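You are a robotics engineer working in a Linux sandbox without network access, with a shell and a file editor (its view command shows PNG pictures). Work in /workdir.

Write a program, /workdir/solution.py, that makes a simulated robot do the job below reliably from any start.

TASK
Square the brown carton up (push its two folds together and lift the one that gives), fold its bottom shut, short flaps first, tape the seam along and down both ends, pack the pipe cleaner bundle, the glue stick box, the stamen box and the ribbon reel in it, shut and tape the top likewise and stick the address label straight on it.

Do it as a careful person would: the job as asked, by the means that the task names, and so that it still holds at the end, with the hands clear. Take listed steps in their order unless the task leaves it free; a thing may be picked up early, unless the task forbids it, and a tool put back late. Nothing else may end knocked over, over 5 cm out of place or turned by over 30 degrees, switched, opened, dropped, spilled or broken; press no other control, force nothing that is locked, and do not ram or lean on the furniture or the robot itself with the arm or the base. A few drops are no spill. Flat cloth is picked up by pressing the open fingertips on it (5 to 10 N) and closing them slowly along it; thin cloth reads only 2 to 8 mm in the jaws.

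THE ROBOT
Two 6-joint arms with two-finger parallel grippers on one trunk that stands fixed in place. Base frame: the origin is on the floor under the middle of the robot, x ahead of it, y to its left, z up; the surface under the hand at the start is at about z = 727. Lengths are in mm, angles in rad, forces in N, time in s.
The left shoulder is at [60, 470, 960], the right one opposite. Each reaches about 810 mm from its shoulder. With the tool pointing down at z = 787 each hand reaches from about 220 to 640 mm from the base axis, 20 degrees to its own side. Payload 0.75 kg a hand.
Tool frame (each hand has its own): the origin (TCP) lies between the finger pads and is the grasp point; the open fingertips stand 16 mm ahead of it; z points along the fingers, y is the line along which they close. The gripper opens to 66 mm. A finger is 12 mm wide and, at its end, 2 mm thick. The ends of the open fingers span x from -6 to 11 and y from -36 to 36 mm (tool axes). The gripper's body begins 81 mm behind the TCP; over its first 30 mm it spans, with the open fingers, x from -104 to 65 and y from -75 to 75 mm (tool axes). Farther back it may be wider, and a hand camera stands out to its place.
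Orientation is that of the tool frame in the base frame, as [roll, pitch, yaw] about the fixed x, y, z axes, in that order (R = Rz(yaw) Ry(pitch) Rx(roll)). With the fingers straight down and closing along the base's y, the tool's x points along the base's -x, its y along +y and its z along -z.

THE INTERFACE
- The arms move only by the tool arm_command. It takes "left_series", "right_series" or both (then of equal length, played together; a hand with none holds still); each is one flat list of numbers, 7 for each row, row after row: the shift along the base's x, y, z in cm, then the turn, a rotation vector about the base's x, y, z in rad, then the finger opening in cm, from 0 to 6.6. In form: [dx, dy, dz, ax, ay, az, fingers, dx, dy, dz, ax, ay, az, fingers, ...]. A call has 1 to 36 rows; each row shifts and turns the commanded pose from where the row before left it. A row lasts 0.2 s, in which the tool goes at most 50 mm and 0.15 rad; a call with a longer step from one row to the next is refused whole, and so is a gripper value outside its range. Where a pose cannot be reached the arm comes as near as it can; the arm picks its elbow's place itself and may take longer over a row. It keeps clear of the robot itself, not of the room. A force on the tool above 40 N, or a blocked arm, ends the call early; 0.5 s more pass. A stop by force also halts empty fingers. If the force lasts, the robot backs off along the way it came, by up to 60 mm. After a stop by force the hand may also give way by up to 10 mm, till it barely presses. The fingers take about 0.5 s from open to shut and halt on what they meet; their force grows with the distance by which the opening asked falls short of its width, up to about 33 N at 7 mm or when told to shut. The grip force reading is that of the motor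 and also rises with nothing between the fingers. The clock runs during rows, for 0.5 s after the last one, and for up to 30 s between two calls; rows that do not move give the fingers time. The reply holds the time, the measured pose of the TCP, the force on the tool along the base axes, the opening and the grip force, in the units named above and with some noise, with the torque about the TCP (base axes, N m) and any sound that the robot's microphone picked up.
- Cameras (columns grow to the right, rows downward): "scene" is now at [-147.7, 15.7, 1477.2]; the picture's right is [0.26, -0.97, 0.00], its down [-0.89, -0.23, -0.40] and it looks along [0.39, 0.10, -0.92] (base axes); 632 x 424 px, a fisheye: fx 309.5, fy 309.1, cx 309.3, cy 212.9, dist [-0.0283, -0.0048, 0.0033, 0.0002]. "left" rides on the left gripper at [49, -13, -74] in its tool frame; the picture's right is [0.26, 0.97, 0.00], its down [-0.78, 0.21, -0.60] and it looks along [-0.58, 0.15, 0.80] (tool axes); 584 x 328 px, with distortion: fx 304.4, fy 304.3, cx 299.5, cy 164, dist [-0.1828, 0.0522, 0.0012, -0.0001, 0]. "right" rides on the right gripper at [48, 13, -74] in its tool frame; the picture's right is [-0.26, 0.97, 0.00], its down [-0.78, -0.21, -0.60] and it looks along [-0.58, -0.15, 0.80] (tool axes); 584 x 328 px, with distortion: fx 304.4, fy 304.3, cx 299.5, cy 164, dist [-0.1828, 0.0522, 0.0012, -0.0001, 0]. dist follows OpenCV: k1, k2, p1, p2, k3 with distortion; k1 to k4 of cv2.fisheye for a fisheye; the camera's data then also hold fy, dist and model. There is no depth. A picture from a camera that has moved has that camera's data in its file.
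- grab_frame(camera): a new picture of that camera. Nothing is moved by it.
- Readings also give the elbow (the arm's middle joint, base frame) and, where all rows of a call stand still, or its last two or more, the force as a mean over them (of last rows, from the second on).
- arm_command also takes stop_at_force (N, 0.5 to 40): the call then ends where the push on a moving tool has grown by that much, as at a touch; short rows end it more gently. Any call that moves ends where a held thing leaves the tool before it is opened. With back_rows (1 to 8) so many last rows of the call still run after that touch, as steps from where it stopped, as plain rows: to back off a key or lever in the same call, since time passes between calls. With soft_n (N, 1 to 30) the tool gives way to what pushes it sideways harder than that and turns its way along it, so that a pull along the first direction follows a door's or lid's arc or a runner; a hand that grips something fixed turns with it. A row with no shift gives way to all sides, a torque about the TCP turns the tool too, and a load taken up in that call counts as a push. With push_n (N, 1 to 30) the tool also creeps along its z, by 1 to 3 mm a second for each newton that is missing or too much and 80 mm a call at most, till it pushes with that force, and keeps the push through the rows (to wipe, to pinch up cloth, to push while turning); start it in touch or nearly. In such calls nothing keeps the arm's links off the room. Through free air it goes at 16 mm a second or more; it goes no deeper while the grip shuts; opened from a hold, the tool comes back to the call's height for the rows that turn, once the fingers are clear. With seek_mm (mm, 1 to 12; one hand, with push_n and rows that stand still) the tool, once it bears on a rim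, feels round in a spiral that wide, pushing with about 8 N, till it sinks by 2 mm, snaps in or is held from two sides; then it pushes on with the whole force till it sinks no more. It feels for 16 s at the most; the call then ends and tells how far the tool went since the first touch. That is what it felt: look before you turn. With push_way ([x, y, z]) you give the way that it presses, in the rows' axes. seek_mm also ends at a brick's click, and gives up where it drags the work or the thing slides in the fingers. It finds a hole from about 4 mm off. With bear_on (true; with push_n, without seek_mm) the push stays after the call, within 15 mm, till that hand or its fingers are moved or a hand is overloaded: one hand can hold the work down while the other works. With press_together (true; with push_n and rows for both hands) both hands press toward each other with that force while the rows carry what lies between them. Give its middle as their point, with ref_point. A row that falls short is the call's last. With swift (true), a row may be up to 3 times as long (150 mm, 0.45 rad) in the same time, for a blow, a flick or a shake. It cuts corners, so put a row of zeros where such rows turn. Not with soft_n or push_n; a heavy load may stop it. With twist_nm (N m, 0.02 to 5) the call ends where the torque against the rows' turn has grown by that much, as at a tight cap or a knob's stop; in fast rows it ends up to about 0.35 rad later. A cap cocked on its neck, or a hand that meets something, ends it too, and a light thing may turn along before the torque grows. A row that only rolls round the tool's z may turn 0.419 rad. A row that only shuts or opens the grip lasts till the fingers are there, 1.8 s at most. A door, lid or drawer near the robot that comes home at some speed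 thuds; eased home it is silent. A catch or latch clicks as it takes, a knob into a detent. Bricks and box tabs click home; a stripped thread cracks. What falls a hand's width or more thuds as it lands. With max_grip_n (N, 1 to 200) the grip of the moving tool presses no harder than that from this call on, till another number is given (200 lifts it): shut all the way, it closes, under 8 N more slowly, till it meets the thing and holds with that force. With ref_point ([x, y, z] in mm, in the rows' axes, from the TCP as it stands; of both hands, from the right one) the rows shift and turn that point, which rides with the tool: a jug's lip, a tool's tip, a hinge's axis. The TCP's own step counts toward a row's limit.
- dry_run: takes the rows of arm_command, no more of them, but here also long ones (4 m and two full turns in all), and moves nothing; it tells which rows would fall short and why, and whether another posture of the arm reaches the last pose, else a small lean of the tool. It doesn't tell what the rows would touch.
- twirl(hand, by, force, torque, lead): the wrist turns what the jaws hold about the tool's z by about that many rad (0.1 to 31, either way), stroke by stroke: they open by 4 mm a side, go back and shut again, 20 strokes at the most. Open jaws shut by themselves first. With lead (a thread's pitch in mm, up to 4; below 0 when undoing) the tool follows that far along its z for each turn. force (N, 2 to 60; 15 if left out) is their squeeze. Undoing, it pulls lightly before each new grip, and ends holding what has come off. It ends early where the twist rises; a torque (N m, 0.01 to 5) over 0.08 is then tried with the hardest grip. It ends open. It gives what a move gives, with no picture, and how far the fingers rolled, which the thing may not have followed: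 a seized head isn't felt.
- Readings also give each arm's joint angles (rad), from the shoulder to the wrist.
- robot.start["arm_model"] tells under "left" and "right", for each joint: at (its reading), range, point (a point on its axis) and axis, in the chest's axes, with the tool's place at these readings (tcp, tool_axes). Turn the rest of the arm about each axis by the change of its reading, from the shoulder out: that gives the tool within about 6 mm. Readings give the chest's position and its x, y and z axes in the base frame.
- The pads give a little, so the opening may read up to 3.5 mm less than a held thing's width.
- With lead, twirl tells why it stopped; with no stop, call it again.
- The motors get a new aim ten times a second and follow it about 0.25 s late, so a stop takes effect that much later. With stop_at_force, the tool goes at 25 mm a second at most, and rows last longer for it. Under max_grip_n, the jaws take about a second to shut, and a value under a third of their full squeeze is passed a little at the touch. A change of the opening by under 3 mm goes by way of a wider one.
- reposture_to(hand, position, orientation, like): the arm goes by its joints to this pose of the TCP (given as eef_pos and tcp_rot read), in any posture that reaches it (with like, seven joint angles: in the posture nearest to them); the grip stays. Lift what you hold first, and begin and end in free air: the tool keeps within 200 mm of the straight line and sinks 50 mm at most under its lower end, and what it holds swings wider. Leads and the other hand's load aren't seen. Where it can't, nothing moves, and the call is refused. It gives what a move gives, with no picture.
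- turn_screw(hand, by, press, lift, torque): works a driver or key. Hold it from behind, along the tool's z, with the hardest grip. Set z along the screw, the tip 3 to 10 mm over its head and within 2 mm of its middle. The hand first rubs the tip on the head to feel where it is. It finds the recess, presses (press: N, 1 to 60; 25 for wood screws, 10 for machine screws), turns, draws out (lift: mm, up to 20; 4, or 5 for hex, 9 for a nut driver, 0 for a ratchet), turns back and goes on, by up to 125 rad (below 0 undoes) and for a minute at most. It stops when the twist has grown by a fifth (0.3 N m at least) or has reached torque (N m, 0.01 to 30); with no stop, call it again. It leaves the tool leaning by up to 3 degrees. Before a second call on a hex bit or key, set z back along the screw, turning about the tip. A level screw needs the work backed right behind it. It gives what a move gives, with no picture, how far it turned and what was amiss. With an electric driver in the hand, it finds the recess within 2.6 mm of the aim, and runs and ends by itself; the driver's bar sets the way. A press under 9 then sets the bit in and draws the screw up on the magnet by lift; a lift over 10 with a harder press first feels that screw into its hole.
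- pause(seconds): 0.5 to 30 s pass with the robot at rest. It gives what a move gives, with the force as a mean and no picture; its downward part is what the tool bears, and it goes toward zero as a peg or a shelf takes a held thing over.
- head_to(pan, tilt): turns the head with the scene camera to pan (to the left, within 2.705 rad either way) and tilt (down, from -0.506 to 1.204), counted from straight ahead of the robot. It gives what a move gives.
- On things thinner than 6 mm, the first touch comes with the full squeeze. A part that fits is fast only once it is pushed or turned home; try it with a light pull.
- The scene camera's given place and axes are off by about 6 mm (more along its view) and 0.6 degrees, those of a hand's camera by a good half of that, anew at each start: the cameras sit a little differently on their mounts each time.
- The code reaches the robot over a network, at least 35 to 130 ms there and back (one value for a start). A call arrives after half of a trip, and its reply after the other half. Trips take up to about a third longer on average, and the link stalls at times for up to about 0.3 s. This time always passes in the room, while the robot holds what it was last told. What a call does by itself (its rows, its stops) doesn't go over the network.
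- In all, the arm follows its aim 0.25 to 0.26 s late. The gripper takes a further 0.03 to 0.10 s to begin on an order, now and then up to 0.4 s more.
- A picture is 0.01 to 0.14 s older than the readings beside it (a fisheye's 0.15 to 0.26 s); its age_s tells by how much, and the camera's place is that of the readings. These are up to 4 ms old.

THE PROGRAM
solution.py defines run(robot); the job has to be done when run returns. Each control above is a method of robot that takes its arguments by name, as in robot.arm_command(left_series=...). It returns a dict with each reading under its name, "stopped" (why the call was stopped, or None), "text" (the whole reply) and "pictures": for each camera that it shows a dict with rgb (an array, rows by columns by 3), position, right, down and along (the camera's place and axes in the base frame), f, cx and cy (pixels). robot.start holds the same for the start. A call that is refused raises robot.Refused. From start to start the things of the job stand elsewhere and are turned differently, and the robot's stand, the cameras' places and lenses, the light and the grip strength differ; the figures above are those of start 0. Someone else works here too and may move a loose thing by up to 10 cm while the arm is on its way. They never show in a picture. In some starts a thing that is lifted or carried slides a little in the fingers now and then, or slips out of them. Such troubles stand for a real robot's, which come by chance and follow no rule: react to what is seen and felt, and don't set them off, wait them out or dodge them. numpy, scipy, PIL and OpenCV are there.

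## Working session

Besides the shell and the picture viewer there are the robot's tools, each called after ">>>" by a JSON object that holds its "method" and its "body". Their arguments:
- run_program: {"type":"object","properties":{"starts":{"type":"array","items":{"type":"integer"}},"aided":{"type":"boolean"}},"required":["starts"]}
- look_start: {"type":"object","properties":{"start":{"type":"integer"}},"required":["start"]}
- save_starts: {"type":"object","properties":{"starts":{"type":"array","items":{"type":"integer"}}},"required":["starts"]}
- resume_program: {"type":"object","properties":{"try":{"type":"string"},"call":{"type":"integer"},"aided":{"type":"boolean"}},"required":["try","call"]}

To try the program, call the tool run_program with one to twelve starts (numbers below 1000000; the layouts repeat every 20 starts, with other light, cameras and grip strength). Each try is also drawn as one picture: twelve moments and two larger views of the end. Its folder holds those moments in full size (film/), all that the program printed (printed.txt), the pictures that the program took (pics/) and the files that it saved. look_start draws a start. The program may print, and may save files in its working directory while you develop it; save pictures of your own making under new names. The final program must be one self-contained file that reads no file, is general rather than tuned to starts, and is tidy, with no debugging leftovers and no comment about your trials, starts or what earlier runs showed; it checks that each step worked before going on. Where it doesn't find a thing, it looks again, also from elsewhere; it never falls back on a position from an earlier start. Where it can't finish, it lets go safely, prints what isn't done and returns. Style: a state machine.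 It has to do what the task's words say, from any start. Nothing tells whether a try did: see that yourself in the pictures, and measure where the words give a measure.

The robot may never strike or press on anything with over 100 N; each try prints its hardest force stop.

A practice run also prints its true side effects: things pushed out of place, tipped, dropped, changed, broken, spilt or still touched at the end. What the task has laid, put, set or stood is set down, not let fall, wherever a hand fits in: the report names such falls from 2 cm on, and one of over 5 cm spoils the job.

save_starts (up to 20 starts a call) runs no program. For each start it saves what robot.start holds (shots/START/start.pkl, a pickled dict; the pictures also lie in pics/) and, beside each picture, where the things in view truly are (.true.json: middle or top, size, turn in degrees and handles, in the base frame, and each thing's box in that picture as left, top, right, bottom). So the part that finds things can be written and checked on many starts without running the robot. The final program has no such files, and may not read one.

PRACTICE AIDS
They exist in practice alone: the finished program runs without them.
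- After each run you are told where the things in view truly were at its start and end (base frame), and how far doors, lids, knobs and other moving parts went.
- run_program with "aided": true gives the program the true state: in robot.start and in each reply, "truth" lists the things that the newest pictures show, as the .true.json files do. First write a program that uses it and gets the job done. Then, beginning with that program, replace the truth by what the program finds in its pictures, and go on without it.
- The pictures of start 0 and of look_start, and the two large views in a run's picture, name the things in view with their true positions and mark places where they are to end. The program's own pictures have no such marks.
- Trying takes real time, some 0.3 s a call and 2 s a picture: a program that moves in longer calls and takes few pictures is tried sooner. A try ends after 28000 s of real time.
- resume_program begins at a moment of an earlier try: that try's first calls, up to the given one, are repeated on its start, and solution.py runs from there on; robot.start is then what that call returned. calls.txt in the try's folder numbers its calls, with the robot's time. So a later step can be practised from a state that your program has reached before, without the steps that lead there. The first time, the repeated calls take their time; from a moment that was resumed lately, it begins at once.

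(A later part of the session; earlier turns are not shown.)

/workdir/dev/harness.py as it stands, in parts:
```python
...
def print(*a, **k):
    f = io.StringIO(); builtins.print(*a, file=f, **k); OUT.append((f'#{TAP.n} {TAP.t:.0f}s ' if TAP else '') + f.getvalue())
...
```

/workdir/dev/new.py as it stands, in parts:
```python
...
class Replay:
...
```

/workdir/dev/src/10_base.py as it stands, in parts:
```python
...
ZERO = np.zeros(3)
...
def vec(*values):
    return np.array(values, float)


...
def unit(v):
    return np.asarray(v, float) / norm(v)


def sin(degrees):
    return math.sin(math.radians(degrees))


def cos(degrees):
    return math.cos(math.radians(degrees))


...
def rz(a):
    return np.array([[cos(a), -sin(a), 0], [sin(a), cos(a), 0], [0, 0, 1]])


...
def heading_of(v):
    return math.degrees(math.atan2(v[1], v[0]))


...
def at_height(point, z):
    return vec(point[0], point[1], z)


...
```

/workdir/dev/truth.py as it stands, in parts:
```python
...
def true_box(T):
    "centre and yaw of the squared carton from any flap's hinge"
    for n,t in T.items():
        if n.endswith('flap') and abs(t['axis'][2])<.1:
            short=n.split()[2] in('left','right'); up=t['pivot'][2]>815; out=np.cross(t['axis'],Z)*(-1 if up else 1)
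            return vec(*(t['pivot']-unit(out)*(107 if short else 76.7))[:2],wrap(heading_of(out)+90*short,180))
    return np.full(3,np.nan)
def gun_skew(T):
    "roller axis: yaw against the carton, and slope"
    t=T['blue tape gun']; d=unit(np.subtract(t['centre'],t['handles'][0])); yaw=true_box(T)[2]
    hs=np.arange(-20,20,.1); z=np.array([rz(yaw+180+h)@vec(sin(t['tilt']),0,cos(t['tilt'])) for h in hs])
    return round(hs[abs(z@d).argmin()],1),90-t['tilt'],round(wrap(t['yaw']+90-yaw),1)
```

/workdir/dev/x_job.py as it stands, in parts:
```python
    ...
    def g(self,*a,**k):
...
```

View /workdir/runs/043_start16/film.png

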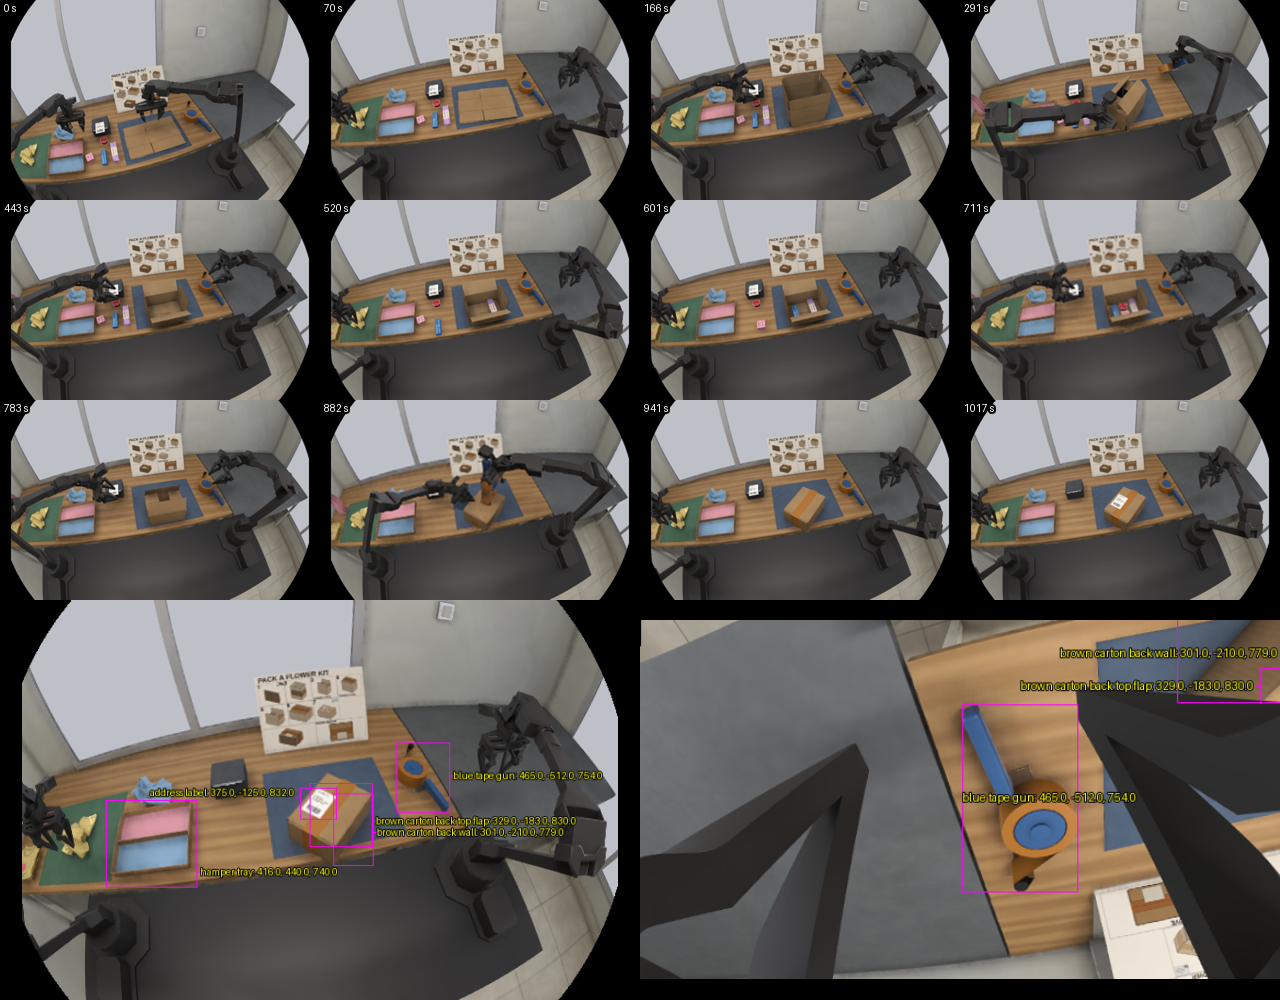

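```bash
cd /workdir/dev; cat > rl.py <<'E'
# rl.py RUN n0 n1: true roller against the true carton
exec(open('/workdir/dev/new.py').read())
r=Replay(sys.argv[1]); last=ZERO
for e in r.log:
    T={t['name']:t for t in e.get('truth',[])}; g=T.get('blue tape gun')
    if g and e['call']=='arm_command' and 'right_series' in e['kw'] and int(sys.argv[2])<=e['n']<=int(sys.argv[3]):
        b=true_box(T); h,s,_=gun_skew(T); z=rz(b[2]+180+h)@vec(cos(s),0,sin(s)); c,H=vec(*g['centre']),vec(*g['handles'][0]); d=unit(c-H)
        if abs(d[2])>.9: z=rz(g['yaw']-90)@vec(cos(s),0,sin(s)) if 0 else z
        G=np.column_stack([d,np.cross(z,d),z])@rz(-heading_of([93,17.7])); top=906.2 if max(t['pivot'][2] for n,t in T.items() if n.endswith('flap'))>870 else 832.5
        p=((c+H)/2-G@vec(-187.5,41.15,0)-at_height(b,top))@rz(b[2])
        print(e['n'],p.round().astype(int),'lean',round(math.degrees(math.acos(-G[2,0]))),'yaw',round(h),'slope',s,'w',e['right_grip_width'],b.round().astype(int),*[l[6:] for l in e['text'].split('\n') if l.startswith('heard')])
E
python3 rl.py 043_start3 145 157; echo; python3 rl.py 043_start9 308 329; echo; python3 rl.py 043_start16 389 410; grep "^#14[5-9].*roller" ../runs/043_start3/out.txt | cut -c1-150
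```

```text
145 [  12 -137  -49] lean 2 yaw -4 slope -2 w 22.0 [ 362 -198   45]
146 [   4 -127  -54] lean 1 yaw 2 slope -1 w 22.0 [ 362 -198   45]
147 [   5 -121  -56] lean 2 yaw 0 slope -1 w 22.0 [ 362 -198   45]
148 [   2 -120   -5] lean 1 yaw 0 slope 0 w 22.0 [ 362 -198   45]
149 [   6 -128   -2] lean 1 yaw 0 slope -1 w 22.0 [ 362 -198   45]
150 [  21 -132  -52] lean 2 yaw -1 slope -2 w 22.0 [ 362 -198   45]
151 [  15 -119  -58] lean 2 yaw 2 slope -1 w 22.3 [ 362 -198   45]
152 [  13 -120   -7] lean 3 yaw 2 slope 0 w 22.6 [ 362 -198   45]
153 [  15 -129   -3] lean 1 yaw 2 slope -1 w 22.0 [ 362 -198   45]
154 [  -4 -129  -56] lean 1 yaw 2 slope -1 w 22.0 [ 362 -198   45]
155 [  -3 -121  -60] lean 2 yaw 0 slope -1 w 22.3 [ 362 -198   45]
156 [  -9 -122  -11] lean 3 yaw 4 slope 0 w 22.6 [ 362 -198   45]
157 [  -5 -128   -5] lean 1 yaw 2 slope -1 w 21.8 [ 362 -198   45]

308 [   3 -137  -52] lean 0 yaw 3 slope 0 w 21.8 [ 355 -208   45]
309 [   2 -125  -55] lean 1 yaw 0 slope 0 w 21.8 [ 355 -208   45]
310 [   4 -122  -57] lean 2 yaw -2 slope 0 w 21.9 [ 355 -208   45]
311 [  -3 -120   -8] lean 2 yaw 3 slope 1 w 21.9 [ 355 -208   45]  rip, rip
312 [   2 -119    0] lean 1 yaw 2 slope 0 w 21.9 [ 355 -208   45]
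313 [  10 -100   16] lean 1 yaw -2 slope -1 w 21.9 [ 355 -208   45]
314 [  1 -97  12] lean 1 yaw 0 slope 0 w 21.8 [ 355 -209   45]  rip
315 [ 1  5 12] lean 10 yaw -1 slope 0 w 21.8 [ 355 -209   45]  rip, rip, rip
321 [ 7 55 12] lean 25 yaw 1 slope 1 w 21.8 [ 356 -208   45]  rip, rip
322 [ 4 97 12] lean 40 yaw 0 slope 1 w 21.8 [ 355 -208   45]  rip, rip
323 [  1 103  12] lean 45 yaw -1 slope 1 w 21.8 [ 355 -208   45]
324 [  6 128  11] lean 52 yaw -1 slope 0 w 21.8 [ 355 -208   45]
325 [  4 128  -9] lean 55 yaw -1 slope 1 w 21.8 [ 355 -208   45]
326 [  4 122 -14] lean 54 yaw -2 slope 0 w 21.9 [ 356 -208   45]  rip
327 [  2 122 -58] lean 53 yaw -3 slope 0 w 22.0 [ 356 -208   45]  rip
328 [  5 126 -57] lean 33 yaw 0 slope 1 w 22.1 [ 356 -208   45]  snap
329 [  3 143 -60] lean 32 yaw -1 slope 1 w 22.1 [ 356 -208   45]

389 [   8 -140  -54] lean 1 yaw -3 slope -1 w 21.8 [ 357 -155   45]
390 [  -2 -128  -59] lean 0 yaw 2 slope 0 w 21.8 [ 357 -155   45]
391 [  -2 -121  -59] lean 1 yaw 2 slope 0 w 22.0 [ 357 -155   45]  rip
392 [   0 -120  -10] lean 1 yaw 0 slope 0 w 22.0 [ 357 -155   45]  snap, rip
393 [   0 -122   -5] lean 1 yaw 2 slope 0 w 22.0 [ 357 -155   45]  rip
394 [  7 -99  14] lean 1 yaw -1 slope -1 w 21.8 [ 357 -155   45]
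395 [  2 -97  11] lean 1 yaw -1 slope -1 w 21.8 [ 357 -155   45]  rip
396 [-6  3 11] lean 9 yaw 2 slope 0 w 21.8 [ 357 -155   45]  rip, rip, rip
402 [ 1 52 12] lean 25 yaw 2 slope 0 w 21.8 [ 357 -154   45]  rip
403 [-3 94 11] lean 39 yaw 1 slope 1 w 21.8 [ 357 -154   45]  rip, rip, rip
404 [-7 99 13] lean 45 yaw 0 slope 1 w 21.8 [ 357 -154   45]
405 [ -3 124  14] lean 52 yaw 0 slope 1 w 21.8 [ 357 -154   45]
406 [ -4 125  -8] lean 55 yaw 0 slope 1 w 21.8 [ 357 -154   45]
407 [ -3 121 -16] lean 52 yaw -1 slope 0 w 22.1 [ 357 -154   45]  rip
408 [ -2 122 -57] lean 52 yaw -1 slope 0 w 22.1 [ 358 -155   45]  rip, snap, rip
409 [  1 126 -56] lean 32 yaw 1 slope 1 w 22.3 [ 358 -155   45]  snap
410 [ -2 143 -60] lean 31 yaw 1 slope 1 w 22.3 [ 358 -155   45]
#145 350s   roller [   2.2 -141.5  -50.2] true [   6.3 -136.4  -49. ] miss [ 2.2 -2.3  4.8] F [-1.  1. -2.] box [ 1.1  1.8 -0.9]
#146 351s   roller [  -0.1 -129.6  -54.3] true [   5.4 -126.2  -53.6] miss [ 1.5 -1.3  0.7] F [ 5. -4. -4.] box [ 1.1  1.8 -0.9]
#147 353s   roller [  -0.8 -116.7  -54.7] true [   2.8 -120.7  -56.1] miss [0.7 4.6 0.3] F [ 4. -7. -2.] box [ 1.1  1.8 -0.9]
#148 355s   roller [  -3.  -115.4   -3.6] true [  -0.1 -119.9   -5.1] miss [-2.   5.9 -0.6] F [ 1. -4. -6.] box [ 1.1  1.8 -0.9]
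#149 356s   roller [  -0.3 -129.5   -1.5] true [   3.7 -127.5   -2.3] miss [-1.5 -1.2  1.5] F [-4.  3. -6.] box [ 1.1  1.8 -0.9]
```

```bash
cd /workdir; ls dev dev/src; wc -l dev/src/*
```

```text
dev:
all.py
base0.py
bld
cal1.pkl
cal1.py
cal2.py
cal3.py
cal4.py
cal5.py
calall.py
e1.py
e2.py
e3.py
ed.py
harness.py
lay.py
lib.py
mk
mock.py
mock2.py
mock3.py
mock_more.py
mont.py
new.py
ok_label.py
ok_long.py
ok_short.py
ok_square.py
ok_tape.py
ok_turn.py
plat.py
pr
rl.py
src
st.py
t1.py
t2.py
t3.py
t4.py
t4b.py
t5.py
t6.py
tr.py
truth.py
vis.py
x1.py
x_collect.py
x_exp.py
x_fine.py
x_job.py

dev/src:
10_base.py
20_rig.py
30_things.py
35_carton.py
40_bench.py
45_items.py
50_fold.py
60_tape.py
80_job.py
  303 dev/src/10_base.py
  219 dev/src/20_rig.py
  256 dev/src/30_things.py
  146 dev/src/35_carton.py
  162 dev/src/40_bench.py
  147 dev/src/45_items.py
  261 dev/src/50_fold.py
  229 dev/src/60_tape.py
  258 dev/src/80_job.py
 1981 total
```

```bash
cd /workdir/dev; cat src/50_fold.py
```

```text
# ---------------------------------------------------- squaring and folding

DRAG_POINT, DRAG_PIVOT = 135, 330


def chisel(place, hand, angle=0.0, out=0.0, up=0.0):
    """The pose that sets a shut hand's edge on its fold, raised by an angle about the crease."""
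    radius = FOLD_RADIUS[hand]
    local = CREASE + (0, SIDE[hand] * (radius * cos(angle) + out), radius * sin(angle) + up)
    axes = (aim(np.clip(-80, place[2] - 100, place[2] - 75), 56 - angle / 3.8, -90) if hand == "left"
            else aim(place[2] + 90, 64, 90))
    return reach(at_height(place, MAT + CARD) + rz(place[2]) @ local, axes, 0,
                 (0, 2 * np.sign(axes[2, 1]), 16))


def dragged(place, side, shift):
    """Where the flat carton ends when a point near one of its folds is dragged."""
    along = rz(place[2])[:, 1] * side
    point = at_height(place, 0) + along * DRAG_POINT
    for _ in range(6):
        along = unit(along * DRAG_PIVOT + shift / 6)
    return at_height(point + shift - along * DRAG_POINT, heading_of(along * side) - 90)


def squaring_room(start, end):
    """The room for dragging the flat carton, and for the left hand at its fold."""
    room = [Block(end + rz(end[2]) @ (-4, 200, 0), (20, 24), 900)]
    if norm(end - start):
        room += [Block(on_way, (126, 180), 900) for on_way in ((start + end) / 2, end)]
    return room


def both(pose_of, *steps):
    """For each hand, the poses that a function gives for the steps."""
    return {hand: [pose_of(hand, *np.atleast_1d(step)) for step in steps] for hand in HANDS}


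def inward(yaw, force):
    return {hand: -SIDE[hand] * force * rz(yaw)[:, 1] for hand in HANDS}


RELAXED = inward(0, 0)


class Folder:
    """Two-handed moves on the carton."""

    def __init__(self, bench):
        self.bench, self.rig = bench, bench.rig

    def hindrance(self, place, margin=0):
        """By how many mm in all the flat carton at a place is short of reach or room."""
        outline = at_height(place, MAT) + np.insert(FLAT_CARTON, 2, 0, axis=1) @ rz(place[2]).T
        blocks = self.bench.blocks("flat carton", *ITEMS)
        beyond = max(self.rig.arms["left"].stretch(chisel(place, "left", angle)) - most
                     for angle, most in ((0, 572), (48, 588)))
        return sum(max(0, lack) for lack in (
            margin + beyond, margin + 192 - outline[:, 0].min(),
            margin - gap(Thing("flat carton", place).footprint(), blocks),
            *(3 - gap(hand_points(chisel(place, hand, 1, 12 + margin)), blocks) for hand in HANDS)))

    def plan_drag(self, place):
        """The side and the shift of a short drag that helps most and meets few items."""
        items = [self.bench.things[name].footprint() for name in ITEMS]

        def cost(drag):
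            end = dragged(place, *drag)
            met = sum(gap(item, squaring_room(place, end)) < 8 for item in items)
            return 20 * self.hindrance(end, 8) + norm(drag[1]) + abs(end[2] - 5) + 120 * met

        shifts = lattice(range(-140, 141, 20), range(-60, 141, 20), (0,))
        sides = [side for side in (1, -1) if place[0] - side * sin(place[2]) * DRAG_POINT > min(255, place[0] - 1)]
        return min(itertools.product(sides, shifts[np.linalg.norm(shifts, axis=1) > 15]), key=cost)

    def drag(self, place, side, shift):
        point = at_height(place, MAT + 2 * CARD + 1.5) + rz(place[2])[:, 1] * side * DRAG_POINT
        arm, blocks = self.rig.arms["right"], self.bench.blocks("flat carton")
        pose = max((reach(point, aim(heading, 85), 0) for heading in (40, 0, 90)),
                   key=lambda pose: min(20, *(gap(arm.points(shifted(pose, k * shift)), blocks) for k in (0, 1))))
        self.bench.fly({"right": shifted(pose, Z * 30)})
        self.rig.lower("right", pose, 6)
        self.rig.move({"right": pose}, rows=2, push={"right": 3 * unit(shift) - 6 * Z})
        self.rig.move({"right": shifted(pose, shift * 1.1)}, step=8)
        self.rig.move({"right": shifted(pose, shift * 1.1)}, rows=2, push=RELAXED)
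        self.bench.things["flat carton"].place = dragged(place, side, shift)
        self.rig.back_off("right", 50)

    def square(self, tube, nudge):
        """Push the folds together, lift the right one, and hold the creases bent well past
        square, as they spring back. nudge sets the fingers higher on the folds."""
        rig, yaw, opened = self.rig, tube.place[2], tube.angle
        ups = {"left": nudge + 1.5 + 1.5 * (opened > 12), "right": nudge + 0.6 - 5 * (opened > 12)}

        def folds(hand, left, right, up=0, out=0):
            angle = left if hand == "left" else right
            return chisel(tube.place, hand, angle, out, ups[hand] + up * (angle > 0))

        def span():
            left, right = (arm.pose() for arm in rig.arms.values())
            return norm(left.p - right.p + 16 * (left.R - right.R)[:, 2])

        def give_up(angle, why):
            rig.move(both(folds, (0, angle), (0, opened), (0, opened, 0, 15)), step=10, push=RELAXED)
            raise Trouble(why)

        self.bench.fly({hand: shifted(folds(hand, 0, opened, 0, 12 + opened / 5), 30 * Z) for hand in HANDS},
                       "flat carton")
        wanted = {hand: folds(hand, 0, opened).p[2] for hand in HANDS}
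        for _ in range(4):
            rig.move(both(folds, (0, opened, 0, 11 + opened / 8)), step=6)
            rig.move(both(folds, (0, opened, 0, 1)), step=4)
            errors = {hand: rig.arms[hand].pose().p[2] - wanted[hand] for hand in HANDS}
            if max(map(abs, errors.values())) < 1.2 + opened / 30:
                break
            for hand in HANDS:
                ups[hand] -= 0.8 * errors[hand]
        if opened < 24:
            rig.move(both(folds, (0, opened)), rows=5, push=inward(yaw, 9))
            flat = span()
            if flat < 340:
                give_up(opened, "a finger slipped past its fold")
            rig.move(both(folds, (0, opened + 6)), step=2)
            rig.move(both(folds, (0, 30, 4)), step=6, push=inward(yaw, 7))
            if span() > flat - 3:
                give_up(15, "the carton stayed flat")
        if opened < 50:
            rig.move(both(folds, (0, 45, 6), (0, 58, 8)), step=8, push=inward(yaw, 3))
        rig.move(both(folds, (0, max(opened + 3, 70), 6)), rows=3, step=8, push=inward(yaw, 2.5))
        rig.move(both(folds, (15, 73, 4), (30, 79, 4), (40, 85, 3), (48, 90, 2)), step=10, hold=34)
        rig.move(both(folds, (44, 87, -6), (33, 80, -8), (20, 78, -8)), step=8, push=inward(yaw, 0.5))
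        rig.move(both(folds, (11, 82, -8), (2.5, 88, -5)), step=8, push=RELAXED)
        rig.move({"left": [folds("left", 1, 0, 0, 20), folds("left", 12, 0, 0, 45)],
                  "right": folds("right", 0, 88, -5, 50)}, step=10)

    def stand_by(self):
        """Both hands high beside the carton, where they don't hide it."""
        middle = self.bench.carton.middle
        self.bench.fly({hand: Pose(vec(350, middle[1] + 250 * SIDE[hand], 1000),
                                   aim(-80 * SIDE[hand], 45), OPEN) for hand in HANDS})

    def carry(self, goal, lift, rolls=(0, 0), force=8, rolling_force=8, offset=0):
        """Clamp the carton by its end walls, offset from their middles. The right hand's two
        fingertips keep it square and turn it, on the left hand's shut tip as a pivot.
        Lift it, take it to the goal, roll it and set it down."""
        rig, carton = self.rig, self.bench.carton
        first, last = carton.place[2], goal.place[2]
        high = max(carton.middle[2], goal.middle[2]) + lift

        def clamp(hand, share, roll, z, out=-1):
            yaw = first + share * (last - first)
            frame = rz(yaw) @ ry(roll)
            point = (at_height(carton.middle + share * (goal.middle - carton.middle), z)
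                     + frame @ (-offset, SIDE[hand] * (HALF_LENGTH + 2 + out), 0))
            if hand == "left":
                spin = 110 * (np.mean(rolls) - roll) / max(1, np.ptp(rolls))
                axes = aim(max(yaw, 0) - 93, np.interp(yaw, (3, 20), (38, 66)), spin)
                return reach(point, axes, 0, (-5, 0, 16))
            return reach(point, frame @ aim(90, 44 * cos(roll)), OPEN, (2 - 7 * cos(roll), 0, 16))

        start, end = (0, rolls[0], carton.middle[2]), (1, rolls[1], goal.middle[2] - 1)
        self.bench.fly({hand: shifted(clamp(hand, *start, 35), 10 * Z) for hand in HANDS})
        rig.move(both(clamp, (*start, 15), start), step=8)
        rig.move(both(clamp, start), rows=5, push=inward(first, force))
        rig.move(both(clamp, (0, rolls[0], high)), step=12)
        rig.move(both(clamp, *((share, rolls[0], high) for share in np.linspace(0, 1, 9)[1:])), step=15,
                 push=inward(last, force))
        if np.ptp(rolls):
            rig.move(both(clamp, (1, rolls[0], high)), rows=2, push=inward(last, rolling_force))
            rig.move(both(clamp, *((1, roll, high) for roll in np.linspace(*rolls, 13)[1:])), step=15)
        rig.move(both(clamp, (1, rolls[1], min(high, end[2] + 12))), step=15)
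        rig.move(both(clamp, end), step=3)
        self.bench.carton = goal
        rig.move(both(clamp, end), rows=5, push=RELAXED)
        rig.move(both(clamp, (*end, 12), (1, rolls[1], end[2] + 15, 45)), step=12)

    def fold_short_flaps(self):
        """Bend both short flaps well into the carton, as they spring back."""
        carton = self.bench.carton

        def finger(hand, angle, radius=50, off=3):
            pitch = np.interp(angle, (0, 90, 135), (15, 50, 64))
            return reach(carton.on_flap(hand, angle, radius, off),
                         carton.R @ aim(-90 * SIDE[hand], pitch, -90 * SIDE[hand]), 0)

        self.bench.fly({hand: finger(hand, 0, 50, 35) for hand in HANDS})
        for angles in ((0, 20, 40), (60, 75, 90, 105, 120, 135, 142)):
            push = {hand: force - 2 * Z * sin(angles[-1])
                    for hand, force in inward(carton.place[2], 2 * cos(angles[-1])).items()}
            self.rig.move(both(finger, *angles), step=8, hold=angles[-1] // 100 * 10, push=push)
        self.rig.move(both(finger, *range(120, 0, -20), (0, 80, 30)), step=15, push=RELAXED)
        carton.flaps.update(left=70, right=70)

    def on_long_flap(self, hand, angle, radius=55, off=4, y=0, pitch=42):
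        """A shut hand's tip on its long flap: the near one for the left hand."""
        carton, side = self.bench.carton, SIDE[hand]
        return reach(carton.on_flap(LONG_FLAP[hand], angle, radius, off, y * side),
                     carton.R @ aim(10 - 90 * side, pitch, -90 * side), 0)

    def fold_long_flaps(self):
        """Hold the short flaps down and roll each long flap over them by its end."""
        rig, carton = self.rig, self.bench.carton
        first = {hand: np.clip(carton.flaps[LONG_FLAP[hand]], -30, 0) for hand in HANDS}

        def jaws(hand, angle, grip, y=70):
            side = SIDE[hand]
            return reach(carton.on_flap(LONG_FLAP[hand], angle, 60, 0, y * side),
                         carton.R @ ry(side * angle) @ aim(-90 * side, 12, 180), grip)

        def span(y, z):
            axes = carton.R @ aim(90, 67, -76)
            return reach(carton.at(13, y, z), axes, OPEN, (0, 35 * np.sign(axes[2, 1]), 16))

        def roll(hand, *angles, **options):
            rig.move({hand: [jaws(hand, angle, 0) for angle in angles]}, step=9, **options)

        def take(hand):
            rig.move({hand: jaws(hand, first[hand], OPEN)}, step=20)
            rig.move({hand: jaws(hand, first[hand], 0)}, hold=4, max_grip_n=200)
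            if not 1 < rig.width(hand) < 9:
                raise Trouble(f"the {LONG_FLAP[hand]} flap is not between the fingers")

        self.bench.fly({"left": jaws("left", first["left"], OPEN, 140), "right": span(0, 135)})
        take("left")
        rig.move({"right": span(50, 115)}, trim=True)
        rig.move({"right": [span(50, 32), span(44, -6)]}, step=12, push={"right": -2 * Z})
        roll("left", 0, 20, 40, push={"left": -Z})
        rig.move({"right": [span(44, 45), span(30, 100), span(-60, 140)]}, step=25, push=RELAXED)
        roll("left", 60, 78)
        roll("left", 60, 38, push=RELAXED)
        self.bench.fly({"right": jaws("right", first["right"], OPEN, 145)})
        take("right")
        roll("right", 0, 20, 40, 60, 78, push={"right": -Z})
        roll("right", 60, 38, push=RELAXED)
        rig.move(both(jaws, (38, 20)), hold=2)
        rig.move(both(jaws, (38, 20, 140)))
        carton.flaps.update(near=38, far=38, left=85, right=85)

    def crease_long_flaps(self):
        """Press both long flaps flat."""
        self.bench.fly({hand: self.on_long_flap(hand, 10, 95, y=40) for hand in HANDS})
        self.rig.move(both(self.on_long_flap, (15, 60)), step=20)
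        self.rig.move(both(self.on_long_flap, 30, 45, 60, 75, 90), step=8, hold=12,
                      push=dict.fromkeys(HANDS, -5 * Z))
        self.rig.move(both(self.on_long_flap, 75, 60, 45, 30, (15, 95)), step=12, push=RELAXED)
        self.bench.carton.flaps.update(near=44, far=44)

    def spread_long_flaps(self):
        """Bend both long flaps outward, to let a hand in between them."""
        def inside(hand, angle, radius=55):
            return self.on_long_flap(hand, angle, radius, -4, 45 * SIDE[hand], 60)

        out = self.bench.carton.R[:, 0]
        self.bench.fly({hand: inside(hand, 12, 105) for hand in HANDS})
        self.rig.move(both(inside, (15, 60)), step=15)
        for angles in ((0, -20, -40), (-60, -80, -100)):
            self.rig.move(both(inside, *angles), step=8, push={
                hand: 4 * (Z * sin(angles[-1]) - SIDE[hand] * out * cos(angles[-1])) for hand in HANDS})
        self.rig.move(both(inside, -80, -60, -40, (-15, 105)), step=12, push=RELAXED)
        self.bench.carton.flaps.update(near=-48, far=-48)
```

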